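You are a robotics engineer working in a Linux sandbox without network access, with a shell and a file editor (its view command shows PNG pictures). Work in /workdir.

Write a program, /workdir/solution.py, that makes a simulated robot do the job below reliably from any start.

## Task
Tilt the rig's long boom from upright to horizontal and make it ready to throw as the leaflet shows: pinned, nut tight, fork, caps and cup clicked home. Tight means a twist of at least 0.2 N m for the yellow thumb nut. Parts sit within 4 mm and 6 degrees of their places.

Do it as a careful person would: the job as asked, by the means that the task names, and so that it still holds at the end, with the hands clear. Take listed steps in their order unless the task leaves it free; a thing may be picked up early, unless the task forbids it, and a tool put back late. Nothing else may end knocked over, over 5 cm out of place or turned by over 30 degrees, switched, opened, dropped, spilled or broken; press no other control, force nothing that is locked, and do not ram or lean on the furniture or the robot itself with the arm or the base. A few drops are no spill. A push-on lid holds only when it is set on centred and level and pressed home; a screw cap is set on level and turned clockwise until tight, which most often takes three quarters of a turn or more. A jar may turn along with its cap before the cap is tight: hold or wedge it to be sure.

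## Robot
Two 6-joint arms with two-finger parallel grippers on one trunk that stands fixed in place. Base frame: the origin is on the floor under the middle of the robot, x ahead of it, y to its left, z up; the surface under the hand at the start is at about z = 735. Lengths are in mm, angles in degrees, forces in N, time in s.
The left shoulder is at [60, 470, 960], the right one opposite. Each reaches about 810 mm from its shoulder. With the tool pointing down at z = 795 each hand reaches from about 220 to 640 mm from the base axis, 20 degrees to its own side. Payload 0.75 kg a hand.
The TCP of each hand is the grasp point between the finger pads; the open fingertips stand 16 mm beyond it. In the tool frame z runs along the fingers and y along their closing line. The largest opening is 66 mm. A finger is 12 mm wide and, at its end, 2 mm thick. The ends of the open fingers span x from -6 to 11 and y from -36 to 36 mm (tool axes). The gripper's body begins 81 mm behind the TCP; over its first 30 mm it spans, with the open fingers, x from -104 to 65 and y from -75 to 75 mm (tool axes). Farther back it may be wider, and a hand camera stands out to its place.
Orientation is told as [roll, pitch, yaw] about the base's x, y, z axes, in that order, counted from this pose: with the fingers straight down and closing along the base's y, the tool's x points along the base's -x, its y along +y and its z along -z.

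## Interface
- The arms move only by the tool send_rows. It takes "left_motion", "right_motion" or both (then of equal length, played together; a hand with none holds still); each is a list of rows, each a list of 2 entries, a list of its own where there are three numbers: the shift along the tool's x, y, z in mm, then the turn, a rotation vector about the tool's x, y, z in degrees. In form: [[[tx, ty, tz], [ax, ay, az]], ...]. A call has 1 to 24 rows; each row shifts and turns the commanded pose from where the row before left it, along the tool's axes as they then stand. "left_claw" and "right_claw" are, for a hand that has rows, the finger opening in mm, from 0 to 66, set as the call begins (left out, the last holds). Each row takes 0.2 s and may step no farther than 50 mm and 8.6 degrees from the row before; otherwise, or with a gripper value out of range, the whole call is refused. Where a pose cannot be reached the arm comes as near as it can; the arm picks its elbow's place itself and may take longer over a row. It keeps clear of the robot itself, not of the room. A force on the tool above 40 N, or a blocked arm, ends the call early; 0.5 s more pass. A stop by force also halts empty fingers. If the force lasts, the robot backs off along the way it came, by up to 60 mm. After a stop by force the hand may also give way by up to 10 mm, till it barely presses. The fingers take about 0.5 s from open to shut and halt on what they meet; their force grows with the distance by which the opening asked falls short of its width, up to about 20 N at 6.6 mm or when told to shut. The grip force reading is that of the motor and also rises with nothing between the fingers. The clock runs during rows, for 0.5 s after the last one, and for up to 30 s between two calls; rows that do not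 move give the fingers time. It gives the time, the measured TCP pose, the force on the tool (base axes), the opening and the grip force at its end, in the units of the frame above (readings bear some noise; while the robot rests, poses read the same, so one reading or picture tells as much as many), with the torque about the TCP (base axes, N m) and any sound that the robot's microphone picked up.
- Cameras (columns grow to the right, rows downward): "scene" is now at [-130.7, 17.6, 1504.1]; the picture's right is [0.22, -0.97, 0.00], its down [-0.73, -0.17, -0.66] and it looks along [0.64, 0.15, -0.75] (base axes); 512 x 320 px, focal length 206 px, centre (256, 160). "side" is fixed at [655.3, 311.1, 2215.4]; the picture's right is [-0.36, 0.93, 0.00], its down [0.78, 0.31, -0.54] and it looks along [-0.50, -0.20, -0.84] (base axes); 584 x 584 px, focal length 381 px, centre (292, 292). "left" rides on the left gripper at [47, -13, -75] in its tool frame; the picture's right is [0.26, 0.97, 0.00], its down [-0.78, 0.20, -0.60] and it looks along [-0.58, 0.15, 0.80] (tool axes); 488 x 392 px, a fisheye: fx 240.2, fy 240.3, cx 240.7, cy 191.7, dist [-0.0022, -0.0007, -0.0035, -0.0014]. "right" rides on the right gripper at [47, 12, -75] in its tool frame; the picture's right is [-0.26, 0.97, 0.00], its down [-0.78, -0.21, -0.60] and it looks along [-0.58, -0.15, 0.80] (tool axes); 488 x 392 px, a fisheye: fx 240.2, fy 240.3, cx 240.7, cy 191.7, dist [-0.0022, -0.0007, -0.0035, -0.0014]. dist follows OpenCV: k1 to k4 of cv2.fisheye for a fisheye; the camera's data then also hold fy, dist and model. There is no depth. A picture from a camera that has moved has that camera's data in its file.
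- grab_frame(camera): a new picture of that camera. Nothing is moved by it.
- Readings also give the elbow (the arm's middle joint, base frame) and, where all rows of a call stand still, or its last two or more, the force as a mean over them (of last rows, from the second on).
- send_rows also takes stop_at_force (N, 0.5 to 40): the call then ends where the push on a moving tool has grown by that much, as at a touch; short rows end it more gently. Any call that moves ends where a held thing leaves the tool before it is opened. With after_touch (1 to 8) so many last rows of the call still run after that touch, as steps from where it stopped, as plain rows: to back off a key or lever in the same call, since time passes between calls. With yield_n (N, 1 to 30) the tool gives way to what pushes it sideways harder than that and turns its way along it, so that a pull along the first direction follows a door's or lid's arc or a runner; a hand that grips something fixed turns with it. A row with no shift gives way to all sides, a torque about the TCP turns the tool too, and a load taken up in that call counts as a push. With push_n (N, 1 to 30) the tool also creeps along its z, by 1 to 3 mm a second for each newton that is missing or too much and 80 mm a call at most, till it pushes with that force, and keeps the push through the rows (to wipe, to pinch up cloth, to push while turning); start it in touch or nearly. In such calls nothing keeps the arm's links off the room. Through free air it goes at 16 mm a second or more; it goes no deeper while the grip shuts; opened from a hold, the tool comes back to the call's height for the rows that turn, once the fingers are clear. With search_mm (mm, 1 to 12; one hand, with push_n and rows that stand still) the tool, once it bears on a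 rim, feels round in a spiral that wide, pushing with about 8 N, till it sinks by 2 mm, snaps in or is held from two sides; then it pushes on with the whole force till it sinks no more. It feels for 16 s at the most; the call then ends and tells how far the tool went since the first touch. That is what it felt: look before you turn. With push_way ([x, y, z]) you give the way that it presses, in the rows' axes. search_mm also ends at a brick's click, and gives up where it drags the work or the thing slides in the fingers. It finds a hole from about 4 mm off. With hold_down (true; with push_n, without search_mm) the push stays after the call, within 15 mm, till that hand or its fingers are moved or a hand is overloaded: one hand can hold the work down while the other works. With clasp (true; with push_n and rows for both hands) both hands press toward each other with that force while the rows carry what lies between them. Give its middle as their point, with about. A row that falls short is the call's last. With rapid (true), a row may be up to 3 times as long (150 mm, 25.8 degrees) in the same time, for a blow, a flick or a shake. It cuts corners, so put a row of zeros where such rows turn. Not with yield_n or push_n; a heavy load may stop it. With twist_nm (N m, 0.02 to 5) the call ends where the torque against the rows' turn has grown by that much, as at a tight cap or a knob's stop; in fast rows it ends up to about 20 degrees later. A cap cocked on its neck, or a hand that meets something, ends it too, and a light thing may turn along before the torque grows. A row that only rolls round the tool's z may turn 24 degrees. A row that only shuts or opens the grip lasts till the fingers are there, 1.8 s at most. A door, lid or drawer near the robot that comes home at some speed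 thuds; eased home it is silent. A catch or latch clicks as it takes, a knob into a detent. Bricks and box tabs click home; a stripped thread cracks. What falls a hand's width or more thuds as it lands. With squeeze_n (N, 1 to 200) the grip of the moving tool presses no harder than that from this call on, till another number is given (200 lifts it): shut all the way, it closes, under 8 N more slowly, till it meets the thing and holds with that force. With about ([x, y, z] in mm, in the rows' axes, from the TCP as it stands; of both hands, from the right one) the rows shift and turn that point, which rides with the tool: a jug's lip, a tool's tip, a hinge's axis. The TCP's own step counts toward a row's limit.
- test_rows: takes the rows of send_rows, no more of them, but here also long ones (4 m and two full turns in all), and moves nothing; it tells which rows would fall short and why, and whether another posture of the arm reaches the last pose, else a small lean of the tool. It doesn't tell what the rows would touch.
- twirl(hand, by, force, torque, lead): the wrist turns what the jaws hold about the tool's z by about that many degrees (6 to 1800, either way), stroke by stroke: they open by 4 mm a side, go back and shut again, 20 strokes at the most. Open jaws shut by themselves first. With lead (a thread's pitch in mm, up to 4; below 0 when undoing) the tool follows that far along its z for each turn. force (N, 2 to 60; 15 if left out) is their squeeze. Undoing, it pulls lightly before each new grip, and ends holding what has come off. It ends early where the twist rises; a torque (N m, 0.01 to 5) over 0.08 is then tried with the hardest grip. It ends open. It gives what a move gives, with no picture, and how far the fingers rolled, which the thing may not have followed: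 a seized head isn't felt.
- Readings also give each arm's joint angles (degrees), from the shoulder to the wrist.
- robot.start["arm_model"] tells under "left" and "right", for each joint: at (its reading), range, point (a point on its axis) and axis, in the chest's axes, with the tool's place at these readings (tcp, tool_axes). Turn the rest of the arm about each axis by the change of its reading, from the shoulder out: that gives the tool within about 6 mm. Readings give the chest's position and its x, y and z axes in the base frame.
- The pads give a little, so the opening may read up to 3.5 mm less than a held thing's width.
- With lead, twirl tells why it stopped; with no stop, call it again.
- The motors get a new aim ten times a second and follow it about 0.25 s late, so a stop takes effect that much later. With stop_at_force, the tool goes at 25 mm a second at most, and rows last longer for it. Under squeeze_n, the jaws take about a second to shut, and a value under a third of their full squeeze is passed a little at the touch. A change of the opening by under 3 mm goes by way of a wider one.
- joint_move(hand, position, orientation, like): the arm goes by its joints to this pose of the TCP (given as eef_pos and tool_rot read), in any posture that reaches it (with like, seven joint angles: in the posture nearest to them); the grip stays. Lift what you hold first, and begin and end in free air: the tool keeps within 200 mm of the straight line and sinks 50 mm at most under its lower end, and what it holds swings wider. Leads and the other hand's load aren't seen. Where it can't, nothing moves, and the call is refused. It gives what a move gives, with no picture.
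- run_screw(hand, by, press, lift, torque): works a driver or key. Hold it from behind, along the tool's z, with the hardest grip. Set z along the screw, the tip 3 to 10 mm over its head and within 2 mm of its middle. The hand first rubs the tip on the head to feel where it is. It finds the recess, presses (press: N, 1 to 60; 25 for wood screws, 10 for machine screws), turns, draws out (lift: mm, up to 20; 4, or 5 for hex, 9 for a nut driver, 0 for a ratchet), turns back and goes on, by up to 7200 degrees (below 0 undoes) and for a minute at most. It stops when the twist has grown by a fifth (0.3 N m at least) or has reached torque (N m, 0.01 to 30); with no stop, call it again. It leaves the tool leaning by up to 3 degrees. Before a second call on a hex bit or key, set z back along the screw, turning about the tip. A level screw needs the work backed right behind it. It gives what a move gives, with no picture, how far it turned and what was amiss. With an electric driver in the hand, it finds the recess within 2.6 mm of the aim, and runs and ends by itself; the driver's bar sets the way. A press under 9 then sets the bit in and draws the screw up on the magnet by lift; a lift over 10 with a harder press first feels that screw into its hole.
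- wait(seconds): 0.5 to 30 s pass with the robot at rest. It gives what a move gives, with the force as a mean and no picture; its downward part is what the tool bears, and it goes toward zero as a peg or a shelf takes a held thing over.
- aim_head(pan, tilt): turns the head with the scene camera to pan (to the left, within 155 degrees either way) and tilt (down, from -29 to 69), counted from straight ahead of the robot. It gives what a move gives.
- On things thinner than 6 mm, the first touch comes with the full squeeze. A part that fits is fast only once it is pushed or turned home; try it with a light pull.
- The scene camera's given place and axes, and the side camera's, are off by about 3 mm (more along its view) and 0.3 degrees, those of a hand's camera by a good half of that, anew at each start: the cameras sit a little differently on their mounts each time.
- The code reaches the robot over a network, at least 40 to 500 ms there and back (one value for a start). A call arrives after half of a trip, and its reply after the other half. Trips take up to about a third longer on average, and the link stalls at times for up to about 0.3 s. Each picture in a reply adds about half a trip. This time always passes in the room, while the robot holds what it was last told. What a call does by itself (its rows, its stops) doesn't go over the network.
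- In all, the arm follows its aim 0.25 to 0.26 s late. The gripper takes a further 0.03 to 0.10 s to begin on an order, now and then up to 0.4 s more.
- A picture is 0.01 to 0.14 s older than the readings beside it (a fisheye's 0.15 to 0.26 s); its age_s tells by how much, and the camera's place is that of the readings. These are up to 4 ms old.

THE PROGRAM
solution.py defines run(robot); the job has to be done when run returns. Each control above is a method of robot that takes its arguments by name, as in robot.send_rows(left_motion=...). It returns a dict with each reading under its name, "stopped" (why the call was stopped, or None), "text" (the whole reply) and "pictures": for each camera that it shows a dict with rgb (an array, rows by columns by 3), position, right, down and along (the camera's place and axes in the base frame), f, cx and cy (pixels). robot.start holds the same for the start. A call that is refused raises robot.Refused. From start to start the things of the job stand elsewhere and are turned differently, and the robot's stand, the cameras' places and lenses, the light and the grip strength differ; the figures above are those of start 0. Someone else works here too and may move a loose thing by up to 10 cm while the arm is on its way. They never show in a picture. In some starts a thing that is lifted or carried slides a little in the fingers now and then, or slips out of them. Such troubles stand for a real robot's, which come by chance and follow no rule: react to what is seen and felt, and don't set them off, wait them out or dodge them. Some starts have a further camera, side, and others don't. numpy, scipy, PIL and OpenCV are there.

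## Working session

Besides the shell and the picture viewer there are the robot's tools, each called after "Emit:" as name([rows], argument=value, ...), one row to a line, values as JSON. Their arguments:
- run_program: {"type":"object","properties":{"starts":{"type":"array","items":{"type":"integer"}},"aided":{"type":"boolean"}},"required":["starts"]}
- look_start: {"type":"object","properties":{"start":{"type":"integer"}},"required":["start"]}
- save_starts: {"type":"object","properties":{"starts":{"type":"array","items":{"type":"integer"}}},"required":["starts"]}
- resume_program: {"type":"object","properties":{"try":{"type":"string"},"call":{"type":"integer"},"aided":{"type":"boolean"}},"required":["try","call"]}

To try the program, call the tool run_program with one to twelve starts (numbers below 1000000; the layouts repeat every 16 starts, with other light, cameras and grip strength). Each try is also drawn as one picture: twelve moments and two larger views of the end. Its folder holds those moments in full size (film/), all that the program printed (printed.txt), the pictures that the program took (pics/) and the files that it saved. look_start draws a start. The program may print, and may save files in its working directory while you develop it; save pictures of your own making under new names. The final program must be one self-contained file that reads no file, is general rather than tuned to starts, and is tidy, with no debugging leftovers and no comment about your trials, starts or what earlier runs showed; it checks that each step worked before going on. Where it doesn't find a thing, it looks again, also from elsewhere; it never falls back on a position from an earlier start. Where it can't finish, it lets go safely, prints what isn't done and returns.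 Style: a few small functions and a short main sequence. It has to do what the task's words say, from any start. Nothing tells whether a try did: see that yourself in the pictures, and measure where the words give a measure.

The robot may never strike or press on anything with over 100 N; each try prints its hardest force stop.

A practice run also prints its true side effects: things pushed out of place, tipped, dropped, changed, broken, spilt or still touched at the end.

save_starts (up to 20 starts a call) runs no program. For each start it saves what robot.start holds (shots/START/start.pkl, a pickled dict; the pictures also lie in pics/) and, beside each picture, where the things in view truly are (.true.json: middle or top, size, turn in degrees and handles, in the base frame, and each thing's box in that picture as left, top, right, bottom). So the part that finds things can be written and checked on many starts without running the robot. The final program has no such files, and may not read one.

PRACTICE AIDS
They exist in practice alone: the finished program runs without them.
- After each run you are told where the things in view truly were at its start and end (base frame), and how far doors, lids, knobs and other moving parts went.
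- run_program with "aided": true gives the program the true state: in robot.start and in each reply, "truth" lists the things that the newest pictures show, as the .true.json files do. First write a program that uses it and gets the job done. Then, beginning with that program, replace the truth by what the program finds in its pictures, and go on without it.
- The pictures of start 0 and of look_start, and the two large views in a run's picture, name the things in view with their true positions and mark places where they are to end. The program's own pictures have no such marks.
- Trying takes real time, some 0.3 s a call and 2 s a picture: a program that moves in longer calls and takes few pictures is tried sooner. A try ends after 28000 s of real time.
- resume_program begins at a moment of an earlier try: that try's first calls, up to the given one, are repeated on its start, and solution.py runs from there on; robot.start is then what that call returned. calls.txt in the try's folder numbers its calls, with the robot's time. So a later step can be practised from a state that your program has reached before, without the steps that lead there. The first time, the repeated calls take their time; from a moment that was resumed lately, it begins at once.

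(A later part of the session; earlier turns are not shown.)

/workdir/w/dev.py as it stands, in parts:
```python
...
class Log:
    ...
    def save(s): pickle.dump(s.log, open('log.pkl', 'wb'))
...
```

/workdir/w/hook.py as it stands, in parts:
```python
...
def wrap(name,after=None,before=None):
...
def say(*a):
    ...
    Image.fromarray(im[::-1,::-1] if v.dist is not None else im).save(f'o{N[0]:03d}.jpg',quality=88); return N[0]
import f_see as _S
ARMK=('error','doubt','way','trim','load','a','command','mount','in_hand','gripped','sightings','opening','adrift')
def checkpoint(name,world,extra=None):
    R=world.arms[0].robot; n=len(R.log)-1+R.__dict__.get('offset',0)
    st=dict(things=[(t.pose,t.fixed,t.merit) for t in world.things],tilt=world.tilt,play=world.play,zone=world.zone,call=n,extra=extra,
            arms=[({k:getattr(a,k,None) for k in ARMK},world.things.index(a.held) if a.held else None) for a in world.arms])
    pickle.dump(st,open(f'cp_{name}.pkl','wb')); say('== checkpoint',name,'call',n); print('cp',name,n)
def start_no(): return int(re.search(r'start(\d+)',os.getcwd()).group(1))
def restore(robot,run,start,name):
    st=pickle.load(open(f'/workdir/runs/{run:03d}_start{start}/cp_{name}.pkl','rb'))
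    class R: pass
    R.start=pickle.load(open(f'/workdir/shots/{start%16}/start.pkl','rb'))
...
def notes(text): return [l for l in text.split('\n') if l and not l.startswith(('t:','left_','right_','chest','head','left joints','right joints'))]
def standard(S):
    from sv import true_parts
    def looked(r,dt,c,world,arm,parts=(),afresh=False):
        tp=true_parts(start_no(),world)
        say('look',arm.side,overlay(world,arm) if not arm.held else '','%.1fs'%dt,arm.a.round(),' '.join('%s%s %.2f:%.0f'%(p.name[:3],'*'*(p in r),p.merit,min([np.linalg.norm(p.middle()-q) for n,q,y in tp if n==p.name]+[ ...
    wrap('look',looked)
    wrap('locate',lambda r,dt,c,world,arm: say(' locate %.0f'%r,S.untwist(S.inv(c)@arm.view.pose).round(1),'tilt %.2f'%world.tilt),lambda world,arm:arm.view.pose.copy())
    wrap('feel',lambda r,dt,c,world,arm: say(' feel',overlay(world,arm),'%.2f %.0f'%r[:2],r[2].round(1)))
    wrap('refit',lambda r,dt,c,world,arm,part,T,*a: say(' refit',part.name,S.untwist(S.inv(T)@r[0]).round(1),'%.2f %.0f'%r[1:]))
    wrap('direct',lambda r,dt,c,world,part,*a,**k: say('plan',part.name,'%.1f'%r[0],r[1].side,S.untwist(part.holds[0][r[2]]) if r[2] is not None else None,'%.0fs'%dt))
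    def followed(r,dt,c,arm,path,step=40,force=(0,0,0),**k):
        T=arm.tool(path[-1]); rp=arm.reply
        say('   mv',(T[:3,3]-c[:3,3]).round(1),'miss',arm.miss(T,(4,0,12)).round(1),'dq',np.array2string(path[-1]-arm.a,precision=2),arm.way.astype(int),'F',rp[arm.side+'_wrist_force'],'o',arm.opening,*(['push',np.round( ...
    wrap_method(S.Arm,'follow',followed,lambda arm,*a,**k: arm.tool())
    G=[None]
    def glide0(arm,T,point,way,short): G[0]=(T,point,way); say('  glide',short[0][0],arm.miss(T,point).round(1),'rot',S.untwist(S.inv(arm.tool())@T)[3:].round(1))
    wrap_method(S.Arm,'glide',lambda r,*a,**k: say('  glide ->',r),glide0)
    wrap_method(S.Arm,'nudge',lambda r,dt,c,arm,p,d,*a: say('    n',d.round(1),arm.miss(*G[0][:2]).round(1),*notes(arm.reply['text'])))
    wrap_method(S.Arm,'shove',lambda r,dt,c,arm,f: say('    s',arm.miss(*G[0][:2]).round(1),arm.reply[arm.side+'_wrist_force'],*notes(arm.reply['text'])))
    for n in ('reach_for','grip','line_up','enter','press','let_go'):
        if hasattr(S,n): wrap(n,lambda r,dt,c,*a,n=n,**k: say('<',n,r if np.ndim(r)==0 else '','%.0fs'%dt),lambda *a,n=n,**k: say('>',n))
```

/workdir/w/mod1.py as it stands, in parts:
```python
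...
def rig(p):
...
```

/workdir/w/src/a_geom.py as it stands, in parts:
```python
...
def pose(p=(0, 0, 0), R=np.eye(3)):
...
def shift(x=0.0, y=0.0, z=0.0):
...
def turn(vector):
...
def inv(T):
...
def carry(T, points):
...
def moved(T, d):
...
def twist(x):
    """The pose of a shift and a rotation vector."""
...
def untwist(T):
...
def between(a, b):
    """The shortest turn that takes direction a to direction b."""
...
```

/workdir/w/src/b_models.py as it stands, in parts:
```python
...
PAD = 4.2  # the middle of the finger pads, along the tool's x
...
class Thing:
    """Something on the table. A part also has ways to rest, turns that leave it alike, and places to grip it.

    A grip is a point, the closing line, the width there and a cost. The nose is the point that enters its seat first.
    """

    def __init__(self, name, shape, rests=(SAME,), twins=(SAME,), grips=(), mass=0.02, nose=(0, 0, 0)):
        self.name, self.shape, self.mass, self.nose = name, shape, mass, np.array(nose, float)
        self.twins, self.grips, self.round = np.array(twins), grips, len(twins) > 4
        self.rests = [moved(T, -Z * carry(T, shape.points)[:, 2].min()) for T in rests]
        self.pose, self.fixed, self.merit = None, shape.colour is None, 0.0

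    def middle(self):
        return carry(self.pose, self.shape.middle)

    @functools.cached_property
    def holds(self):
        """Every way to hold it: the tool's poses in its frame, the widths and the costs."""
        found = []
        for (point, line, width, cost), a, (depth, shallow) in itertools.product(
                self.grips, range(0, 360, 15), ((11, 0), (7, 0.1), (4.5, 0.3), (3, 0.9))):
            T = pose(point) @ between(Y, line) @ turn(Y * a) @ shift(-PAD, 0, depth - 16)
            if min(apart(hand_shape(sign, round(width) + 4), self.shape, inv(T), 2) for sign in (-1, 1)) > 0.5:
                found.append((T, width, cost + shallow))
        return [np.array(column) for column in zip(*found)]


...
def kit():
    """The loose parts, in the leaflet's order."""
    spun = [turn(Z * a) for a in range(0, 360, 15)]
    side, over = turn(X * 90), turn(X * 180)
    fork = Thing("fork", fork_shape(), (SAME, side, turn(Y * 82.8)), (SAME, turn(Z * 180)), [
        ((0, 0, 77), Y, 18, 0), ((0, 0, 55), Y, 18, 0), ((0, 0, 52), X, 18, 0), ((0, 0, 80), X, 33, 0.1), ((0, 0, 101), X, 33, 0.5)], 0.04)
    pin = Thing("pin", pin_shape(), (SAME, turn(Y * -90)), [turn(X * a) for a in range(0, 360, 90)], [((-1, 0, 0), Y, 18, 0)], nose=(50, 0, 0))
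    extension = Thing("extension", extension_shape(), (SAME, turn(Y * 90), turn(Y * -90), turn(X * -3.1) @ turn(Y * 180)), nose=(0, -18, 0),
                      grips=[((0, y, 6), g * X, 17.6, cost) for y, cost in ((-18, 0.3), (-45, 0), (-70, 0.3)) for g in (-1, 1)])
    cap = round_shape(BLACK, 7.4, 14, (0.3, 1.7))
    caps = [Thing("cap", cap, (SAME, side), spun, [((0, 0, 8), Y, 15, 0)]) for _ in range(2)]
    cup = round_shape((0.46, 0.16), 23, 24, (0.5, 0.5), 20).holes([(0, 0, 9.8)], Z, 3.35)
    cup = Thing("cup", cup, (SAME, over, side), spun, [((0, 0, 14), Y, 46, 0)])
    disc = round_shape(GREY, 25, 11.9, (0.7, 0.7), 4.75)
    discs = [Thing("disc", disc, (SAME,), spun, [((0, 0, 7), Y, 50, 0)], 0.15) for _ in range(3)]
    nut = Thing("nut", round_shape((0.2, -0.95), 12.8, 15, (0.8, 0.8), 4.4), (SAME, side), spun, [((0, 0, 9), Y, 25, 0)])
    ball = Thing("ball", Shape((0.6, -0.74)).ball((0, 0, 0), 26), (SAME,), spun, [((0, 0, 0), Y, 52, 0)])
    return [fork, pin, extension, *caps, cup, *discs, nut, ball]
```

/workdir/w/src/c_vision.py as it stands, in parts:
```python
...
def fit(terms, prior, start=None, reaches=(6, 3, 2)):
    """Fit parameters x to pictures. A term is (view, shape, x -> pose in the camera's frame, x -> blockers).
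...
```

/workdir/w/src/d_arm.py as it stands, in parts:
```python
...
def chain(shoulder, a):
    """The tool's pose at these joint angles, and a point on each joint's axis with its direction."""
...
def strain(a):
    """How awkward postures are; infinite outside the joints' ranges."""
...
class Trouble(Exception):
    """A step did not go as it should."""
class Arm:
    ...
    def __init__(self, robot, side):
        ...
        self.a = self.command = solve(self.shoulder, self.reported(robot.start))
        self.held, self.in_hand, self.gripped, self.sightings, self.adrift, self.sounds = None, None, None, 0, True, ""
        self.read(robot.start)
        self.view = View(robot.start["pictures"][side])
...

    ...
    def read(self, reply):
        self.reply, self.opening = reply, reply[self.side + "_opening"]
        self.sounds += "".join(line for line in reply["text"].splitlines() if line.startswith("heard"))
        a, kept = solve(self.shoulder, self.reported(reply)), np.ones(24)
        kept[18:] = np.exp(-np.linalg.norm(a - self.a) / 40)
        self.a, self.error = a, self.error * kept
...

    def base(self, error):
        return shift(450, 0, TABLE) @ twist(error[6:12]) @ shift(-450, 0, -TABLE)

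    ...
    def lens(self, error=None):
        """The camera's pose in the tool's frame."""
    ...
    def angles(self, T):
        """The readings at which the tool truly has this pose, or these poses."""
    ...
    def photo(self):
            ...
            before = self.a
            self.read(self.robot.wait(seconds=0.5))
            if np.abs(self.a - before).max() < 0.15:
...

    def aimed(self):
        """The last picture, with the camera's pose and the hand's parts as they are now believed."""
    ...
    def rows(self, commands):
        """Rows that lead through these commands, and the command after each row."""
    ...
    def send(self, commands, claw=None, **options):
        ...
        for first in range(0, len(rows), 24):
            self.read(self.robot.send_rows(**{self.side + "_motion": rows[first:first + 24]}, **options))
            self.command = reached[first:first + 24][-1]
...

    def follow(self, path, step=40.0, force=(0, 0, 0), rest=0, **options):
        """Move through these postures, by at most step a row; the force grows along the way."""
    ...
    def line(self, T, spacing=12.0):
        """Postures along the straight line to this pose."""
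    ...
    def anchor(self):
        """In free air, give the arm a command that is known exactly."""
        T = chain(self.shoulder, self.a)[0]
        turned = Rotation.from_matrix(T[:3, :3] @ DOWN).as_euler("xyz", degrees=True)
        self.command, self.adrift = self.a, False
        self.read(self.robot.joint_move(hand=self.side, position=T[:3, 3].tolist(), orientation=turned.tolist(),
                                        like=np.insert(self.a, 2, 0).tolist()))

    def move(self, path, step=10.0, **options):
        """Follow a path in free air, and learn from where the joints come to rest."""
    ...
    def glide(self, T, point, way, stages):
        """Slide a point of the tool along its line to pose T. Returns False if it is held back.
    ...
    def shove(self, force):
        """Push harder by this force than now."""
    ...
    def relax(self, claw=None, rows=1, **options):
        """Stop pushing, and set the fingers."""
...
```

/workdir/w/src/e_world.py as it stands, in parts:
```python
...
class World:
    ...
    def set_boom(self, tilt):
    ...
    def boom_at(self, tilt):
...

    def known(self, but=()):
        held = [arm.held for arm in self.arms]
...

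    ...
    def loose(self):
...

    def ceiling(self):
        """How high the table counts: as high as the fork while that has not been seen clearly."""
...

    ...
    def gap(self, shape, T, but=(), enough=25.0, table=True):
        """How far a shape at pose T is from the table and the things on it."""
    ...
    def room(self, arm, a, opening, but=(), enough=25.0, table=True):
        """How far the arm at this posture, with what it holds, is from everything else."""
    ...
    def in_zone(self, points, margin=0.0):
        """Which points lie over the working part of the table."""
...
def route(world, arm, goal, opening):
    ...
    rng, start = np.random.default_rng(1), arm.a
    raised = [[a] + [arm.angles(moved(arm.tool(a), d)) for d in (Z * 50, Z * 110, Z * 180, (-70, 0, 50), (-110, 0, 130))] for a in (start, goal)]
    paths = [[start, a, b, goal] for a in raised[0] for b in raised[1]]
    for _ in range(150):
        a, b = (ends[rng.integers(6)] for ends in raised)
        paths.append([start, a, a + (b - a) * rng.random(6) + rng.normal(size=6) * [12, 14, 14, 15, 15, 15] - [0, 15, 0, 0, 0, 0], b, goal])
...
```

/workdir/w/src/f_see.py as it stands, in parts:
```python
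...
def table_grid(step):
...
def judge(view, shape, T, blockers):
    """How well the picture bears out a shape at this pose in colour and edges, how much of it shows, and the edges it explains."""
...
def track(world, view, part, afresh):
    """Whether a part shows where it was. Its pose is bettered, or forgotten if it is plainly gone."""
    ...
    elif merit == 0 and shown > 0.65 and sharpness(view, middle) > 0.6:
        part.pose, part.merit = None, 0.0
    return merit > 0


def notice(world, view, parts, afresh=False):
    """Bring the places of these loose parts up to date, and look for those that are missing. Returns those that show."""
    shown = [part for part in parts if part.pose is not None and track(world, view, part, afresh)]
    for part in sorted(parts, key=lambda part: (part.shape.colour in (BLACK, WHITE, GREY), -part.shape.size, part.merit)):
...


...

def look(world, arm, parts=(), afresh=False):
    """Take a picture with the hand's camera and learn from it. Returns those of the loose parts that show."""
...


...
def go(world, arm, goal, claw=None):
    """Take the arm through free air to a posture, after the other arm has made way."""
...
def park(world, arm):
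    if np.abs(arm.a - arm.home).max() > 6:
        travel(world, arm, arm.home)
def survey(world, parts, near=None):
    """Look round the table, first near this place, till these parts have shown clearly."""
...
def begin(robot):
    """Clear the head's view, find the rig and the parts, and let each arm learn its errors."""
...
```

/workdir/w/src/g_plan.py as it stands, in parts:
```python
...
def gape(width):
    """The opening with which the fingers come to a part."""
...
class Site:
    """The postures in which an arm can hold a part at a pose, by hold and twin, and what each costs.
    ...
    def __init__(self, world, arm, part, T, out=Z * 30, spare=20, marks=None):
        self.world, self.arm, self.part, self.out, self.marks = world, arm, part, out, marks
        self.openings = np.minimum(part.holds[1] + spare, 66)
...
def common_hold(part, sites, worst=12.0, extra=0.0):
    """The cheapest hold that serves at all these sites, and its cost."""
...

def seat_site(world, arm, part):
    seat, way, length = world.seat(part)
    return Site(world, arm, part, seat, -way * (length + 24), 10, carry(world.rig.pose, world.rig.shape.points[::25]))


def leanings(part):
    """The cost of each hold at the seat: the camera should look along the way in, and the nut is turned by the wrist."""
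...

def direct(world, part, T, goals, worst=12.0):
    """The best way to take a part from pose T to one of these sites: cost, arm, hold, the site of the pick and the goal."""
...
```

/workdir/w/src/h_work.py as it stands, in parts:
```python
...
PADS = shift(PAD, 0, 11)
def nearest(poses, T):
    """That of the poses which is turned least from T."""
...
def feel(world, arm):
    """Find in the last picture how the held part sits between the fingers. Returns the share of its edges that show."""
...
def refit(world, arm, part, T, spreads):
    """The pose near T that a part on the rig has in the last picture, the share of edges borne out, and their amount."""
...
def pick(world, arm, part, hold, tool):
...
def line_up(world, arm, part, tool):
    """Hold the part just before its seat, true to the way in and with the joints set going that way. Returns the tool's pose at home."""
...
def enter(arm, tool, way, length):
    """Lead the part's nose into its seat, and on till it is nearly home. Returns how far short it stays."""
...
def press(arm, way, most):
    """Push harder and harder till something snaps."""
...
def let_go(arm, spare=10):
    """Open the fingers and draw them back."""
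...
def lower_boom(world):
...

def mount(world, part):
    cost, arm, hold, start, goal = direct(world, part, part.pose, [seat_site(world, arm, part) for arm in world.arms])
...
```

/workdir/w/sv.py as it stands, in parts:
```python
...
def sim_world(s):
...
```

```bash
cd /workdir/w/src; python - <<'E'
s=open('b_models.py').read()
s=s.replace("shift(-PAD, 0, depth - 16)",'shift(-0.5 if self.name == "nut" else -PAD, 0, depth - 16)')
s=s.replace("""        \"\"\"Every way to hold it: the tool's poses in its frame, the widths and the costs.\"\"\"""","""        \"\"\"Every way to hold it: the tool's poses in its frame, the widths and the costs. The nut goes on the wrist's axis.\"\"\"""")
s=s.replace("""grips=[((0, y, 6), g * X, 17.6, cost) for y, cost in ((-18, 0.3), (-45, 0), (-70, 0.3)) for g in (-1, 1)])""",
"""grips=[((0, y, z), g * X, 17.6, cost) for y, cost in ((-18, 0.3), (-45, 0), (-70, 0.3), (-100, 1.5))
                             for z in (6, 8) for g in (-1, 1)])""")
open('b_models.py','w').write(s)
s=open('e_world.py').read()
s=s.replace('''    def known(self''','''    def foreseen(self, part):
        """The world as it will be when this part's turn comes."""
        later, earlier = copy.copy(self), self.parts[:self.parts.index(part)]
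        later.things = [copy.copy(thing) if thing is self.boom or thing in earlier else thing for thing in self.things]
        later.boom, later.parts = later.things[1], later.things[5:]
        later.set_boom(0)
        for other in later.parts[:len(earlier)]:
            if not other.fixed:
                other.pose, other.fixed = later.seat(other)[0], True
        return later

    def known(self''')
open('e_world.py','w').write(s)
s=open('g_plan.py').read()
a=s.index('def direct'); 
s=s[:a]+'''def direct(part, T, seats, worst=12.0):
    """The best way to take a part from pose T to one of its seat's sites: the cost, the hold and the two sites."""
    plans = []
    for seat in seats:
        start = Site(seat.world, seat.arm, part, T)
        hold, cost = common_hold(part, (start, seat), worst, leanings(part))
        plans.append((cost, hold, start, seat))
        worst = min(worst, cost)
    return min(plans, key=lambda plan: plan[0])


def bare_spots(world, part):
    """Poses on bare table, in front of the rig and clear of everything, at which a part might be set down."""
    points = table_grid(15).reshape(-1, 3)
    local = carry(inv(world.rig.pose), points)
    points = points[world.in_zone(points, 55) & (local[:, 0] < -80) & (local[:, 1] > -450) & (np.abs(points[:, 1]) < 330)]
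    for point in world.rng.permutation(np.vstack([points, points])):
        rest = part.rests[0 if world.rng.random() < 0.7 else world.rng.integers(len(part.rests))]
        T = turn(Z * world.rng.uniform(0, 360)) @ rest
        T = moved(T, point - carry(T, part.shape.middle) * [1, 1, 0])
        if world.in_zone(carry(T, part.shape.points), 25).all() and world.gap(part.shape, T, [part], 35, table=False) >= 30:
            yield T


def relay(world, part, seats):
    """The best way to set a part down where a hand can take it on to its seat: the cost in all, the hold and the two sites."""
    starts, best = [Site(world, arm, part, part.pose) for arm in world.arms], (np.inf, None, None, None)
    for T in itertools.islice(bare_spots(world, part), 40):
        for start in starts:
            goal = Site(world, start.arm, part, T, spare=12)
            hold, cost = common_hold(part, (start, goal), min(best[0], 12))
            if hold is not None:
                cost += min(direct(part, T, seats, min(best[0] - cost, 12))[0], 20) + (T[2, 2] < 0.9)
                best = min(best, (cost, hold, start, goal), key=lambda plan: plan[0])
    return best
'''
s=s.replace('''def seat_site(world, arm, part):
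    seat, way, length = world.seat(part)
    return Site(world, arm, part, seat, -way * (length + 24), 10, carry(world.rig.pose, world.rig.shape.points[::25]))
''','''def seat_sites(world, part):
    (seat, way, length), marks = world.seat(part), carry(world.rig.pose, world.rig.shape.points[::25])
    return [Site(world, arm, part, seat, -way * (length + 24), 10, marks) for arm in world.arms]
''')
s=s.replace("self.world, self.arm, self.part, self.out, self.marks = world, arm, part, out, marks","self.world, self.arm, self.part, self.pose, self.out, self.marks = world, arm, part, T, out, marks")
open('g_plan.py','w').write(s)
s=open('h_work.py').read()
a=s.index('def mount')
s=s[:a]+'''def set_down(world, arm, T, tool):
    """Lay the held part on the table at this pose."""
    part = arm.held
    go(world, arm, arm.angles(moved(nearest(T @ part.twins @ inv(arm.in_hand), tool), Z * 30)))
    look(world, arm)
    feel(world, arm)
    tool = nearest(T @ part.twins @ inv(arm.in_hand), tool)
    arm.move(arm.line(moved(tool, Z * 22)))
    arm.move(arm.line(moved(tool, Z * 8)))
    arm.glide(tool, PADS[:3, 3], -Z, [(-2, 3, 3)])
    let_go(arm, 12)
    part.pose = T
    look(world, arm, [part], afresh=True)


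def pass_on(world, part, plan):
    _, hold, start, goal = plan
    pick(world, start.arm, part, hold, start.tool(hold))
    set_down(world, start.arm, goal.pose, goal.tool(hold))


def clear_the_way(world):
    """Move to the front what the lowered boom would put out of reach."""
    for part in world.parts[1:]:
        later = world.foreseen(part)
        seats = seat_sites(later, part)
        cost = direct(part, part.pose, seats)[0]
        if cost > 3:
            now = relay(world, part, seats)
            if now[0] + 1 < min(cost - 1, relay(later, part, seats)[0]):
                pass_on(world, part, now)


def mount(world, part):
    for _ in range(3):
        seats = seat_sites(world, part)
        cost, hold, start, goal = direct(part, part.pose, seats)
        plan = relay(world, part, seats) if cost > 2.5 else (np.inf,)
        if plan[0] + 1 >= cost:
            break
        pass_on(world, part, plan)
    if hold is None:
        raise Trouble("no plan")
    arm = start.arm
    pick(world, arm, part, hold, start.tool(hold))
    tool = line_up(world, arm, part, goal.tool(hold))
    seat, way, length = world.seat(part)
    arm.sounds = ""
    if enter(arm, tool, way, length) > 4 and part.name != "nut":
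        raise Trouble("not entered")
    if part.name == "nut":
        return arm
    if part.name != "pin":
        press(arm, way, 14 if part.name in ("fork", "cap", "cup") else 2)
    let_go(arm)
    part.pose, part.fixed = seat, True
    look(world, arm)
    found = refit(world, arm, part, seat, (2, 2, 2, 3, 3, 3))
    return arm
'''
open('h_work.py','w').write(s)
s=open('../hook.py').read()
a=s.index("    wrap('direct'"); b=s.index("    def followed(")
s=s[:a]+"""    wrap('pick',None,lambda world,arm,part,hold,tool: say('pick',part.name,arm.side,S.untwist(part.holds[0][hold]).round(),arm.angles(tool).round()))
    wrap('relay',lambda r,dt,c,world,part,*a: say('relay',part.name,'%.1f'%r[0],'%.0fs'%dt))
"""+s[b:]
s=s.replace("'let_go'):","'let_go','set_down'):")
s=s.replace("import f_see as _S\n","import h_work as _S\n")
open('../hook.py','w').write(s)
E
cat > /workdir/solution.py <<'E'
import sys; sys.path[:0]=['/workdir/w','/workdir/w/src']
from hook import *
import h_work as S
standard(S)
def run(robot):
    robot=Log(robot)
    try:
        world=S.begin(robot); checkpoint('begin',world)
        S.clear_the_way(world)
        for k,part in enumerate(world.parts[:10]):
            say('#####',part.name)
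            S.mount(world,part); checkpoint(f'p{k}',world)
            if k==0: S.lower_boom(world); checkpoint('boom',world)
    except S.Trouble as e: print('trouble',e)
    finally: robot.save()
E
cd /workdir/w; cat > /tmp/b.py <<'E'
from hook import *
import h_work as S
from sv import *
for s in range(16):
    W=sim_world(s); t=time.time(); out=[]
    for a in W.arms: a.aimed()
    for p in W.parts:
        if p.pose is None: out.append(p.name+'?'); continue
        L=W.foreseen(p) if p.name!='fork' else W; seats=seat_sites(L,p)
        c=direct(p,p.pose,seats)[0]; o='%s %.1f'%(p.name[:3],c)
        if c>2.5: o+='(%.1f/%.1f)'%(relay(W,p,seats)[0],relay(L,p,seats)[0])
        out.append(o)
    print(s,' '.join(out),'%.0fs'%(time.time()-t),flush=True)
E
timeout 570 python - < /tmp/b.py
```

```text
0 for 0.4 pin 1.5 ext 1.4 cap 2.8(1.8/1.8) cap 4.9(2.0/2.0) cup 0.9 dis inf(0.8/inf) dis 0.7 dis 0.7 nut 7.7(1.2/1.2) bal 0.7 25s
1 for 0.9 pin 0.8 ext 1.3 cap 1.4 cap 1.7 cup inf(0.9/0.9) dis 0.5 dis 0.7 dis 0.7 nut 1.2 bal 0.7 16s
2 for 1.4 pin 1.0 ext 1.5 cap 1.7 cap? cup 1.3 dis 0.5 dis 0.7 dis 0.7 nut 1.2 bal 0.9 7s
3 for 1.3 pin 0.7 ext 1.7 cap 2.7(1.5/2.8) cap inf(1.8/inf) cup 1.1 dis 0.5 dis 0.7 dis 0.7 nut 1.9 bal 1.1 29s
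4 for 0.9 pin 2.2 ext 1.4 cap 1.2 cap 1.9 cup 1.1 dis 0.5 dis 0.7 dis 0.7 nut 1.1 bal 0.7 13s
5 for inf(1.0/1.0) pin 1.3 ext 2.3 cap 1.7 cap 2.8(2.9/2.9) cup 1.1 dis 0.5 dis 0.7 dis 0.7 nut inf(1.2/1.2) bal 1.0 19s
6 for 2.9(0.4/0.4) pin inf(0.9/1.1) ext 1.3 cap 1.4 cap 4.9(2.0/2.0) cup 1.0 dis 0.5 dis 0.7 dis 0.7 nut 1.1 bal inf(0.7/inf) 29s
7 for 1.0 pin 1.0 ext 3.0(1.6/1.6) cap 1.7 cap 1.8 cup 1.0 dis 0.5 dis 0.7 dis 0.7 nut 1.1 bal 0.7 14s
8 for 0.4 pin 1.4 ext 0.9 cap 1.2 cap inf(1.9/inf) cup 0.9 dis 0.5 dis 0.7 dis 0.7 nut 1.1 bal 0.8 16s
9 for 0.7 pin 3.0(0.9/1.1) ext 0.9 cap 3.3(3.2/2.8) cap 1.7 cup 1.2 dis 0.5 dis 0.7 dis 0.7 nut 1.9 bal 0.7 16s
10 for inf(2.0/2.0) pin 1.4 ext inf(3.1/2.7) cap inf(inf/inf) cap 5.4(4.7/4.7) cup 1.1 dis 0.5 dis 0.7 dis 0.7 nut 1.1 bal 1.1 19s
11 for inf(1.2/1.1) pin 0.7 ext inf(2.5/1.2) cap 1.2 cap 1.4 cup 1.7 dis 0.5 dis 0.7 dis 0.7 nut 6.8(1.4/1.3) bal 0.8 26s
12 for 0.9 pin inf(2.8/inf) ext 1.3 cap 2.8(1.8/1.8) cap 1.7 cup 1.1 dis 0.5 dis 0.7 dis 0.7 nut 1.1 bal 0.7 22s
13 for 0.4 pin 1.4 ext 3.1(3.8/2.6) cap 1.7 cap 1.7 cup 0.9 dis 0.5 dis 0.7 dis 0.7 nut 11.1(1.2/1.2) bal 1.3 27s
14 for 3.7(0.7/0.7) pin 3.0(0.9/0.9) ext 1.4 cap 1.2 cap? cup 1.2 dis inf(4.8/inf) dis 0.7 dis 0.7 nut 1.1 bal inf(0.8/inf) 28s
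15 for 0.7 pin 3.0(1.2/1.1) ext 0.9 cap 1.2 cap 1.7 cup 1.2 dis 0.5 dis 0.7 dis 0.7 nut 1.1 bal 1.3 14s
```

Emit:
run_program(starts=[0,2])

```text
start 0: the program ran to its end; ended at 266 s after 130 calls; force stops 0; side effects: none; picture: runs/016_start0/film.png
truly, at the start (base frame, mm): trigger pin middle [543.0, -321.0, 744.0], turned -45.0 degrees; boom extension middle [346.0, -175.0, 744.0], turned 34.0 degrees; throwing ball middle [413.0, -18.0, 761.0], turned -84.0 degrees; counterweight disc middle [484.0, -135.0, 741.0], turned 76.0 degrees; counterweight disc middle [477.0, 223.0, 741.0], turned 48.0 degrees; counterweight disc middle [336.0, 130.0, 741.0], turned -116.0 degrees; fork post middle [541.0, -173.0, 790.0], turned 99.0 degrees; locking cap middle [406.0, 251.0, 742.0], turned -78.0 degrees; locking cap middle [383.0, 203.0, 742.0], turned -135.0 degrees; ball cup middle [317.0, -13.0, 747.0], turned -176.0 degrees; yellow thumb nut middle [434.0, 134.0, 742.0], turned 129.0 degrees; rig boom middle [509.0, 49.0, 875.0], turned to 55.0 degrees (shut -8.0, open 58.0); boom leaflet middle [747.0, 61.0, 868.0], turned -94.0 degrees
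truly, at the end (base frame, mm): trigger pin middle [602.0, -319.0, 744.0], turned -46.0 degrees; boom extension middle [346.0, -175.0, 744.0], turned 34.0 degrees; throwing ball middle [413.0, -18.0, 761.0], turned -84.0 degrees; counterweight disc middle [318.0, -87.0, 741.0], turned 3.0 degrees; counterweight disc middle [477.0, 223.0, 741.0], turned 48.0 degrees; counterweight disc middle [336.0, 130.0, 741.0], turned -116.0 degrees; fork post middle [509.0, -25.0, 801.0], turned 91.0 degrees; locking cap middle [406.0, 251.0, 742.0], turned -78.0 degrees; locking cap middle [383.0, 203.0, 742.0], turned -135.0 degrees; ball cup middle [317.0, -13.0, 747.0], turned -176.0 degrees; yellow thumb nut middle [434.0, 134.0, 742.0], turned 129.0 degrees; red plug middle [455.0, -528.0, 742.0], turned -90.0 degrees; headlamp middle [382.0, 579.0, 750.0], turned -80.0 degrees; red lead middle [353.0, -580.0, 738.0]; red plug middle [455.0, -632.0, 742.0], turned -90.0 degrees; drive motor middle [451.0, 511.0, 752.0], turned -84.0 degrees
truly, parts that move: rig boom turns from -8 (shut) to 58 (open) degrees: 55 at the start, -0.2 to 55 on the way, -0.1 at the end
cp begin 24
cp p0 102
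cp boom 127
trouble the pin has moved

start 2: the program ran to its end; ended at 213 s after 100 calls; force stops 0; side effects: none; picture: runs/016_start2/film.png
truly, at the start (base frame, mm): trigger pin middle [395.0, -105.0, 744.0], turned 163.0 degrees; boom extension middle [410.0, -382.0, 744.0], turned -52.0 degrees; throwing ball middle [353.0, -181.0, 761.0], turned 94.0 degrees; counterweight disc middle [459.0, 294.0, 741.0], turned -3.0 degrees; counterweight disc middle [603.0, 317.0, 741.0], turned -108.0 degrees; counterweight disc middle [465.0, 173.0, 741.0], turned -71.0 degrees; fork post middle [518.0, -79.0, 790.0], turned -67.0 degrees; locking cap middle [570.0, -252.0, 742.0], turned 46.0 degrees; ball cup middle [485.0, 59.0, 747.0], turned -137.0 degrees; yellow thumb nut middle [356.0, 102.0, 742.0], turned 49.0 degrees; rig boom middle [559.0, 99.0, 875.0], turned to 55.0 degrees (shut -8.0, open 58.0)
truly, at the end (base frame, mm): trigger pin middle [466.0, -109.0, 744.0], turned 160.0 degrees; boom extension middle [410.0, -382.0, 744.0], turned -52.0 degrees; throwing ball middle [353.0, -181.0, 761.0], turned 94.0 degrees; counterweight disc middle [459.0, 294.0, 741.0], turned -3.0 degrees; counterweight disc middle [603.0, 317.0, 741.0], turned -108.0 degrees; counterweight disc middle [465.0, 173.0, 741.0], turned -71.0 degrees; fork post middle [559.0, 25.0, 801.0], turned -89.0 degrees; locking cap middle [449.0, -5.0, 742.0], turned -161.0 degrees; locking cap middle [570.0, -252.0, 742.0], turned 46.0 degrees; ball cup middle [485.0, 59.0, 747.0], turned -137.0 degrees; yellow thumb nut middle [356.0, 102.0, 742.0], turned 49.0 degrees; rig boom middle [559.0, 77.0, 837.0], turned to -0.1 degrees (shut -8.0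, open 58.0); red lead middle [403.0, -530.0, 738.0]; red plug middle [505.0, -478.0, 742.0], turned -90.0 degrees; red plug middle [505.0, -582.0, 742.0], turned -90.0 degrees; blue plug middle [507.0, -648.0, 742.0], turned -90.0 degrees
truly, parts that move: rig boom turns from -8 (shut) to 58 (open) degrees: 55 at the start, -0.1 to 55 on the way, -0.1 at the end
cp begin 30
cp p0 70
cp boom 97
trouble the pin has moved
```

```bash
cd /workdir/w/src; python - <<'E'
s=open('d_arm.py').read()
s=s.replace('''        self.held, self.in_hand, self.gripped, self.sightings, self.adrift, self.sounds = None, None, None, 0, True, ""
''','''        self.held, self.hold, self.in_hand, self.gripped = None, None, None, None
        self.sightings, self.snaps, self.adrift = 0, 0, True
''')
s=s.replace('''        self.sounds += "".join(line for line in reply["text"].splitlines() if line.startswith("heard"))
''','''        self.snaps += sum(line.count("snap") - line.count("pop") for line in reply["text"].splitlines() if line.startswith("heard"))
''')
s=s.replace('''    def base(self, error):''','''    def call(self, control, **options):
        try:
            self.read(getattr(self.robot, control)(**options))
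        except self.robot.Refused as refusal:
            raise Trouble(f"the {self.side} arm refused: {refusal}") from refusal

    def base(self, error):''')
s=s.replace('self.read(self.robot.wait(seconds=0.5))','self.call("wait", seconds=0.5)')
s=s.replace('self.read(self.robot.send_rows(**{self.side + "_motion": rows[first:first + 24]}, **options))','self.call("send_rows", **{self.side + "_motion": rows[first:first + 24]}, **options)')
s=s.replace('''        self.command, self.adrift = self.a, False
        self.read(self.robot.joint_move(hand=self.side, position=T[:3, 3].tolist(), orientation=turned.tolist(),
                                        like=np.insert(self.a, 2, 0).tolist()))
''','''        self.call("joint_move", hand=self.side, position=T[:3, 3].tolist(), orientation=turned.tolist(), like=np.insert(a, 2, 0).tolist())
        self.command, self.adrift = a, False
''').replace('''        T = chain(self.shoulder, self.a)[0]
        turned =''','''        a, T = self.a, chain(self.shoulder, self.a)[0]
        turned =''')
open('d_arm.py','w').write(s)

s=open('b_models.py').read()
s=s.replace("self.pose, self.fixed, self.merit = None, shape.colour is None, 0.0","self.pose, self.fixed, self.merit, self.last = None, shape.colour is None, 0.0, None")
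s=s.replace('''    @functools.cached_property
    def holds''','''    def lose(self):
        """Keep only where it was last."""
        if self.pose is not None:
            self.last, self.pose, self.fixed, self.merit = self.middle(), None, False, 0.0

    @functools.cached_property
    def holds''')
open('b_models.py','w').write(s)

s=open('e_world.py').read()
s=s.replace('''    raised = [[a] + [arm.angles(moved(arm.tool(a), d)) for d in (Z * 50, Z * 110, Z * 180, (-70, 0, 50), (-110, 0, 130))] for a in (start, goal)]
''','''    raised = [[a] + [arm.angles(moved(T, d)) for d in (Z * 50, Z * 110, Z * 180, (-70, 0, 50), (-110, 0, 130), -50 * T[:3, 2])]
              for a, T in ((start, arm.tool()), (goal, arm.tool(goal)))]
''').replace("ends[rng.integers(6)]","ends[rng.integers(7)]")
s=s.replace('''    def ceiling(self''','''    def unsnapped(self):
        """How many of the parts on the rig that click home have not been heard to, or have been heard to pop out."""
        return sum(part.fixed and part.name in TOPS for part in self.parts) - sum(arm.snaps for arm in self.arms)

    def ceiling(self''')
s=s.replace("SPECK =",'''TOPS = {"fork": (111, 23), "cap": (14, 0), "cup": (9.8, 0)}  # the parts that click: the height and opening to press them at
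SPECK =''')
open('e_world.py','w').write(s)

s=open('f_see.py').read()
s=s.replace("        part.pose, part.merit = None, 0.0\n","        part.lose()\n")
s=s.replace("def notice(world, view, parts, afresh=False):","def notice(world, view, parts, afresh=None):").replace("track(world, view, part, afresh)]","track(world, view, part, part is afresh)]")
s=s.replace("def look(world, arm, parts=(), afresh=False):","def look(world, arm, parts=(), afresh=None):")
s=s.replace("""    if np.abs(arm.a - arm.home).max() > 6:""","""    if np.abs(arm.a - arm.home).max() > 6:""")
open('f_see.py','w').write(s)
E
cat > h_work.py <<'E'
from g_plan import *


# ---------------------------------------------------------------- handling a part

PADS = shift(PAD, 0, 11)


def nearest(poses, T):
    """That of the poses which is turned least from T."""
    return poses[np.einsum("nij,ij->n", poses[:, :3, :3], T[:3, :3]).argmax()]


def around(world, T):
    """The loose parts near a pose."""
    return [part for part in world.loose() if part.pose is not None and np.linalg.norm(part.middle() - T[:3, 3]) < part.shape.size + 90]


def reach_for(world, arm, part, hold, tool):
    """Bring the open fingers round a part, looking on the way."""
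    opening = gape(part.holds[1][hold])
    go(world, arm, arm.angles(tool @ shift(z=-50)), opening)
    for back in (22, 8):
        if part not in look(world, arm, around(world, tool), part) and not part.fixed:
            part.lose()
            raise Trouble(f"the {part.name} is not where it was")
        before, tool = tool, nearest(part.pose @ part.twins @ part.holds[0][hold], tool)
        if np.linalg.norm(untwist(inv(before) @ tool) / [8, 8, 8, 15, 15, 15]) > 1:
            raise Trouble(f"the {part.name} has moved")
        path = arm.line(tool @ shift(z=-back))
        if world.room(arm, arm.angles(tool), opening, [part], table=False) < -0.5:
            raise Trouble(f"there is no room round the {part.name}")
        arm.move(path)
    arm.glide(tool, PADS[:3, 3], tool[:3, 2], [(0, 1.2, 3)])


def grip(arm, part, width):
    """Shut the fingers on a part."""
    arm.send([arm.command] * 5, claw=0)
    if not width - 5 < arm.opening < width + 3:
        let_go(arm, gape(width) - arm.opening)
        raise Trouble(f"the {part.name} is not between the fingers")


def let_go(arm, spare=12):
    """Open the fingers and draw them back."""
    arm.load = 0.0
    arm.relax(rows=2)
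    if arm.held:
        arm.held.pose, arm.held = arm.tool() @ arm.in_hand, None
    arm.send([arm.command] * 4, claw=np.clip(arm.opening + spare, 0, 66))
    arm.follow(arm.line(arm.tool() @ shift(z=-45)), 8, rest=2)


def square(part, in_hand, hold):
    """The part's pose in the hand once the pads have centred it and lie flat on it."""
    twin = nearest(np.linalg.inv(part.twins @ part.holds[0][hold]), in_hand)
    x = untwist(inv(PADS) @ in_hand @ inv(twin) @ PADS)
    return PADS @ twist(x * [1, 0, 1, 0, 1, 0]) @ inv(PADS) @ twin


def feel(world, arm):
    """Find in the last picture how the held part sits between the fingers, where it may have slid."""
    view, back = copy.copy(arm.view), inv(arm.lens())
    view.fingers = view.fingers[:1]

    def place(x):
        return PADS @ twist(x) @ inv(PADS) @ arm.gripped

    def borne_out(x):
        return judge(view, arm.held.shape, view.pose @ back @ place(x), [])[2]

    terms = [(view, arm.held.shape, lambda x: back @ place(x), lambda x: [])]
    firm = fit(terms, (1.2, 0.5, 1.2, 1.5, 2, 1.5), reaches=(8, 5, 3, 2))[0]
    slid = max((fit(terms, (5, 0.5, 5, 1.5, 10, 1.5), (x, 0, z, 0, a, 0), (10, 6, 3, 2))[0] for x, z, a in SLIDES), key=borne_out)
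    if borne_out(slid) > 1.25 * borne_out(firm) + 0.5:
        arm.in_hand = arm.gripped = place(slid)
    else:
        arm.in_hand = place(firm)
    arm.aimed()
    return firm, borne_out(firm), slid, borne_out(slid)


SLIDES = ((0, 0, 0), (5, 0, 0), (-5, 0, 0), (0, 5, 0), (0, -5, 0), (0, 0, 10), (0, 0, -10))


def refit(world, arm, part, T, spreads):
    """The pose near T that a part on the rig has in the last picture, how well that bears it out, and the edges it explains."""
    view, back = arm.view, inv(arm.view.pose)
    blockers = world.blockers(view.pose, carry(T, part.shape.middle), part.shape.size, [part])
    x = fit([(view, part.shape, lambda x: back @ T @ twist(x), lambda x: blockers)], spreads, reaches=(8, 5, 3, 2))[0]
    return (T @ twist(x), *judge(view, part.shape, T @ twist(x), blockers))


def pick(world, arm, part, hold, tool):
    reach_for(world, arm, part, hold, tool)
    grip(arm, part, part.holds[1][hold])
    arm.in_hand = arm.gripped = square(part, inv(arm.tool()) @ part.pose, hold)
    arm.held, arm.hold, arm.load = part, hold, part.mass
    arm.move(arm.line(moved(arm.tool(), Z * 30)))


def aim(arm, T, tool):
    """The pose of the tool, near this one, that gives the held part the pose T."""
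    return nearest(T @ arm.held.twins @ inv(arm.in_hand), tool)


def set_down(world, arm, T, tool):
    """Lay the held part on the table at this pose."""
    part = arm.held
    go(world, arm, arm.angles(moved(aim(arm, T, tool), Z * 30)))
    look(world, arm, around(world, T))
    feel(world, arm)
    tool = aim(arm, T, tool)
    arm.move(arm.line(moved(tool, Z * 22)))
    arm.move(arm.line(moved(tool, Z * 8)))
    arm.glide(tool, PADS[:3, 3], -Z, [(-2, 3, 3)])
    let_go(arm)
    part.pose = T
    if part not in look(world, arm, [part], part):
        part.lose()


def put_aside(world, arm):
    """Set the held part down on the nearest handy spot."""
    part, plans = arm.held, []
    for T in itertools.islice(bare_spots(world, part), 40):
        site = Site(world, arm, part, T, spare=12)
        plans.append((common_hold(part, [site], extra=np.where(np.arange(len(site.costs)) == arm.hold, 0, np.inf))[1], site))
    cost, site = min(plans, key=lambda plan: plan[0], default=(np.inf, None))
    if cost == np.inf:
        raise Trouble(f"there is no place for the {part.name}")
    set_down(world, arm, site.pose, site.tool(arm.hold))


def pass_on(world, part, plan):
    _, hold, start, goal = plan
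    pick(world, start.arm, part, hold, start.tool(hold))
    set_down(world, start.arm, goal.pose, goal.tool(hold))


def find(world, part):
    survey(world, [part], part.last)
    if part.pose is None:
        raise Trouble(f"the {part.name} is not to be seen")


def fetch(world, part):
    """Take a part in a hold that serves at its seat, by way of the table where need be. Returns the arm and the tool's pose there."""
    for moves in range(4):
        find(world, part)
        seats = seat_sites(world, part)
        cost, hold, start, goal = direct(part, part.pose, seats)
        plan = relay(world, part, seats) if cost > 2.5 + moves else (np.inf,)
        if hold is not None and cost < plan[0] + 1:
            pick(world, start.arm, part, hold, start.tool(hold))
            return start.arm, goal.tool(hold)
        if plan[0] < np.inf:
            pass_on(world, part, plan)
        else:
            make_room(world, part)
    raise Trouble(f"there is no way to hold the {part.name}")


def make_room(world, part):
    """Move the nearest loose part away from this one."""
    for other in sorted(around(world, part.pose), key=lambda other: np.linalg.norm(other.middle() - part.middle()) - other.shape.size):
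        plan = (np.inf,) if other is part else relay(world, other, seat_sites(world.foreseen(other), other))
        if plan[0] < np.inf:
            return pass_on(world, other, plan)
    raise Trouble(f"the {part.name} is out of reach")


# ---------------------------------------------------------------- fitting a part to the rig

def line_up(world, arm, tool):
    """Hold the part just before its seat, true to the way in and with the joints set going that way. Returns the tool's pose at home."""
    part = arm.held
    for tried in range(4):
        look(world, arm)
        feel(world, arm)
        if part.name == "cup":
            host = world.parts[2]
            host.pose = refit(world, arm, host, host.pose, (1, 0.7, 0.7, 0.4, 0.4, 1))[0]
        seat, way, length = world.seat(part)
        tool = aim(arm, seat, tool)
        miss = arm.miss(tool, carry(arm.in_hand, part.nose))
        if tried and np.linalg.norm(untwist(inv(arm.tool()) @ tool)[3:]) < 1.3 + 0.3 * tried and np.linalg.norm(np.cross(miss, way)) < 2 + tried:
            break
        arm.move(arm.line(moved(tool, -way * (length + 22))))
        arm.move(arm.line(moved(tool, -way * (length + 10))))
    return tool


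def enter(arm, tool, way, length):
    """Lead the part's nose into its seat, and on till it is nearly home. Returns how far short it stays."""
    nose = carry(arm.in_hand, arm.held.nose)
    if arm.glide(tool, nose, way, [(length + 1.5, 0.45, 3), (length - 4, 0.6, 1.5)]):
        miss = arm.miss(tool, nose)
        arm.glide(moved(tool, way * (miss @ way) - miss), nose, way, [(1.5, 3, 4)])
    return arm.miss(tool, nose) @ way


def insert(world, arm, tool):
    """Bring the held part into its seat; where it meets the rim, draw back, look, and try a little to one side."""
    seat, way, length = world.seat(arm.held)
    go(world, arm, arm.angles(moved(aim(arm, seat, tool), -way * (length + 20))))
    for radius, heading in ((0, 0), (0, 0), (1.3, 0), (1.3, 120), (1.3, 240), (2.2, 60), (2.2, 180), (2.2, 300)):
        tool = line_up(world, arm, tool)
        short = enter(arm, moved(tool, carry(between(Z, way) @ turn(Z * heading), X * radius)), way, length)
        if short < (14 if arm.held.name == "nut" else 4):
            return
        arm.follow(arm.line(moved(arm.tool(), -way * (length + 16 - short))), 6, rest=2)
    raise Trouble(f"the {arm.held.name} does not go in")


def press(world, arm, way, most):
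    """Push harder and harder till all that should click has clicked."""
    for _ in range(0, most, 2):
        if world.unsnapped() > 0:
            arm.shove(way * 2)


def tamp(world, part):
    """Press a part home with the fingertips."""
    (height, opening), options = TOPS[part.name], []
    for arm, heading, lean in itertools.product(world.arms, range(90, 450, 180 if opening else 30), range(-30, 31, 15)):
        T = part.pose @ shift(z=height) @ turn(Z * heading) @ turn(Y * (180 + lean)) @ shift(-PAD, 0, -16)
        options.append((strain(arm.angles(T)) + strain(arm.angles(moved(T, Z * 35))) + (lean / 30) ** 2, arm, T))
    for cost, arm, T in sorted(options, key=lambda option: option[0]):
        if cost < np.inf and world.room(arm, arm.angles(T), opening, [part], table=False) > 0.5:
            go(world, arm, arm.angles(moved(T, Z * 35)), opening)
            look(world, arm)
            arm.move(arm.line(moved(T, Z * 24)))
            arm.move(arm.line(moved(T, Z * 11)))
            arm.glide(T, carry(PADS, 5 * Z), -Z, [(3, 1, 3), (-1, 3, 2)])
            press(world, arm, -Z, 24)
            return arm.follow(arm.line(moved(T, Z * 35)), 8, rest=2)


def click_home(world, latest):
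    """See to it that every part on the rig that should click has clicked."""
    others = [part for part in world.parts if part is not latest]
    for part in [latest] + others:
        if world.unsnapped() > 0 and part.fixed and part.name in TOPS:
            tamp(world, part)


def check(world, arm, part):
    """Look whether a part sits where it should."""
    seat, way, length = part.pose, *world.seat(part)[1:]
    look(world, arm)
    for back in (0, length / 2, length):
        refit(world, arm, part, moved(seat, -way * back), (0.7, 0.7, 2, 1.5, 1, 1))


def mount(world, part):
    arm, tool = fetch(world, part)
    insert(world, arm, tool)
    seat, way, _ = world.seat(part)
    if part.name == "nut":
        return arm
    part.fixed = True
    press(world, arm, way, 14 if part.name in TOPS else 0)
    let_go(arm)
    part.pose = seat
    check(world, arm, part)
    click_home(world, part)


def lower_boom(world):
    boom, plans = world.boom, []
    for arm in world.arms:
        sites = [Site(world, arm, boom, world.boom_at(tilt), 0 * Z) for tilt in np.linspace(world.tilt, 0, 4)]
        plans.append((*common_hold(boom, sites, 30), arm))
    hold, _, arm = min(plans, key=lambda plan: plan[1])
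    if hold is None:
        raise Trouble("the boom is out of reach")
    reach_for(world, arm, boom, hold, boom.pose @ boom.holds[0][hold])
    grip(arm, boom, boom.holds[1][hold])
    held = inv(boom.pose) @ arm.tool()
    for tilts in np.split(np.linspace(world.tilt, 0, 21)[1:], 4):
        arm.follow([arm.angles(world.boom_at(tilt) @ held) for tilt in tilts], 10)
    arm.follow([arm.angles(world.boom_at(0) @ held)], 4, -3 * Z, rest=2)
    let_go(arm, 18)
    world.set_boom(0)
    world.play = 3.0
    look(world, arm)
    world.play = 0.3


def bring_forward(world, part):
    """Move a part to the front if the lowered boom would put it out of reach."""
    find(world, part)
    later = world.foreseen(part)
    seats = seat_sites(later, part)
    cost = direct(part, part.pose, seats)[0]
    if cost > 3:
        now = relay(world, part, seats)
        if now[0] + 1 < min(cost - 1, relay(later, part, seats)[0]):
            pass_on(world, part, now)


def recover(world):
    """After a mishap, empty the hands."""
    for arm in world.arms:
        if arm.held and "left the tool" not in arm.reply["text"]:
            put_aside(world, arm)
        elif arm.held:
            part = arm.held
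            let_go(arm)
            part.lose()


def attempt(step, world, *things):
    """Do a step; after a mishap, begin it again. Returns whether it was done."""
    for _ in range(6):
        try:
            recover(world)
            step(world, *things)
            return True
        except Trouble as trouble:
            print(f"Beginning again: {trouble}.")
    return False
E
cd ..; python - <<'E'
s=open('hook.py').read()
s=s.replace("'sightings','opening','adrift')","'sightings','opening','adrift','hold','snaps')")
s=s.replace("'%.2f %.0f'%r[:2],r[2].round(1)))","r[0].round(1),'%.1f'%r[1],r[2].round(1),'%.1f'%r[3]))")
s=s.replace("'%.2f %.0f'%r[1:]))","'%.2f %.2f %.0f'%r[1:]))")
s=s.replace("afresh=False","afresh=None").replace("'let_go','set_down')","'let_go','set_down','tamp','put_aside')")
s=s.replace("class R: pass","class R: Refused=Exception")
s=s.replace("def standard(S):\n","def standard(S):\n    S.print=lambda *a: (say('!!!',*a),print(*a))\n")
s=s.replace("' '.join('%s%s %.2f:%.0f'","' '.join('%s%s %.2f:%.0f'")
open('hook.py','w').write(s)
E
cat > /workdir/solution.py <<'E'
import sys; sys.path[:0]=['/workdir/w','/workdir/w/src']
from hook import *
import h_work as S
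standard(S)
def run(robot):
    robot=Log(robot)
    try:
        world=S.begin(robot); checkpoint('begin',world)
        for part in world.parts[1:]: S.attempt(S.bring_forward,world,part)
        for k,part in enumerate(world.parts[:10]):
            say('#####',part.name)
            if not S.attempt(S.mount,world,part): break
            checkpoint(f'p{k}',world)
            if k==0: S.attempt(S.lower_boom,world); checkpoint('boom',world)
    except S.Trouble as e: print('trouble',e)
    finally: robot.save()
E
sed -i "s/; print('cp',name,n)//" hook.py; python -c "
import sys; sys.path[:0]=['/workdir/w','/workdir/w/src']
import hook; hook.standard(hook._S)"
```

```text
(no output)
```

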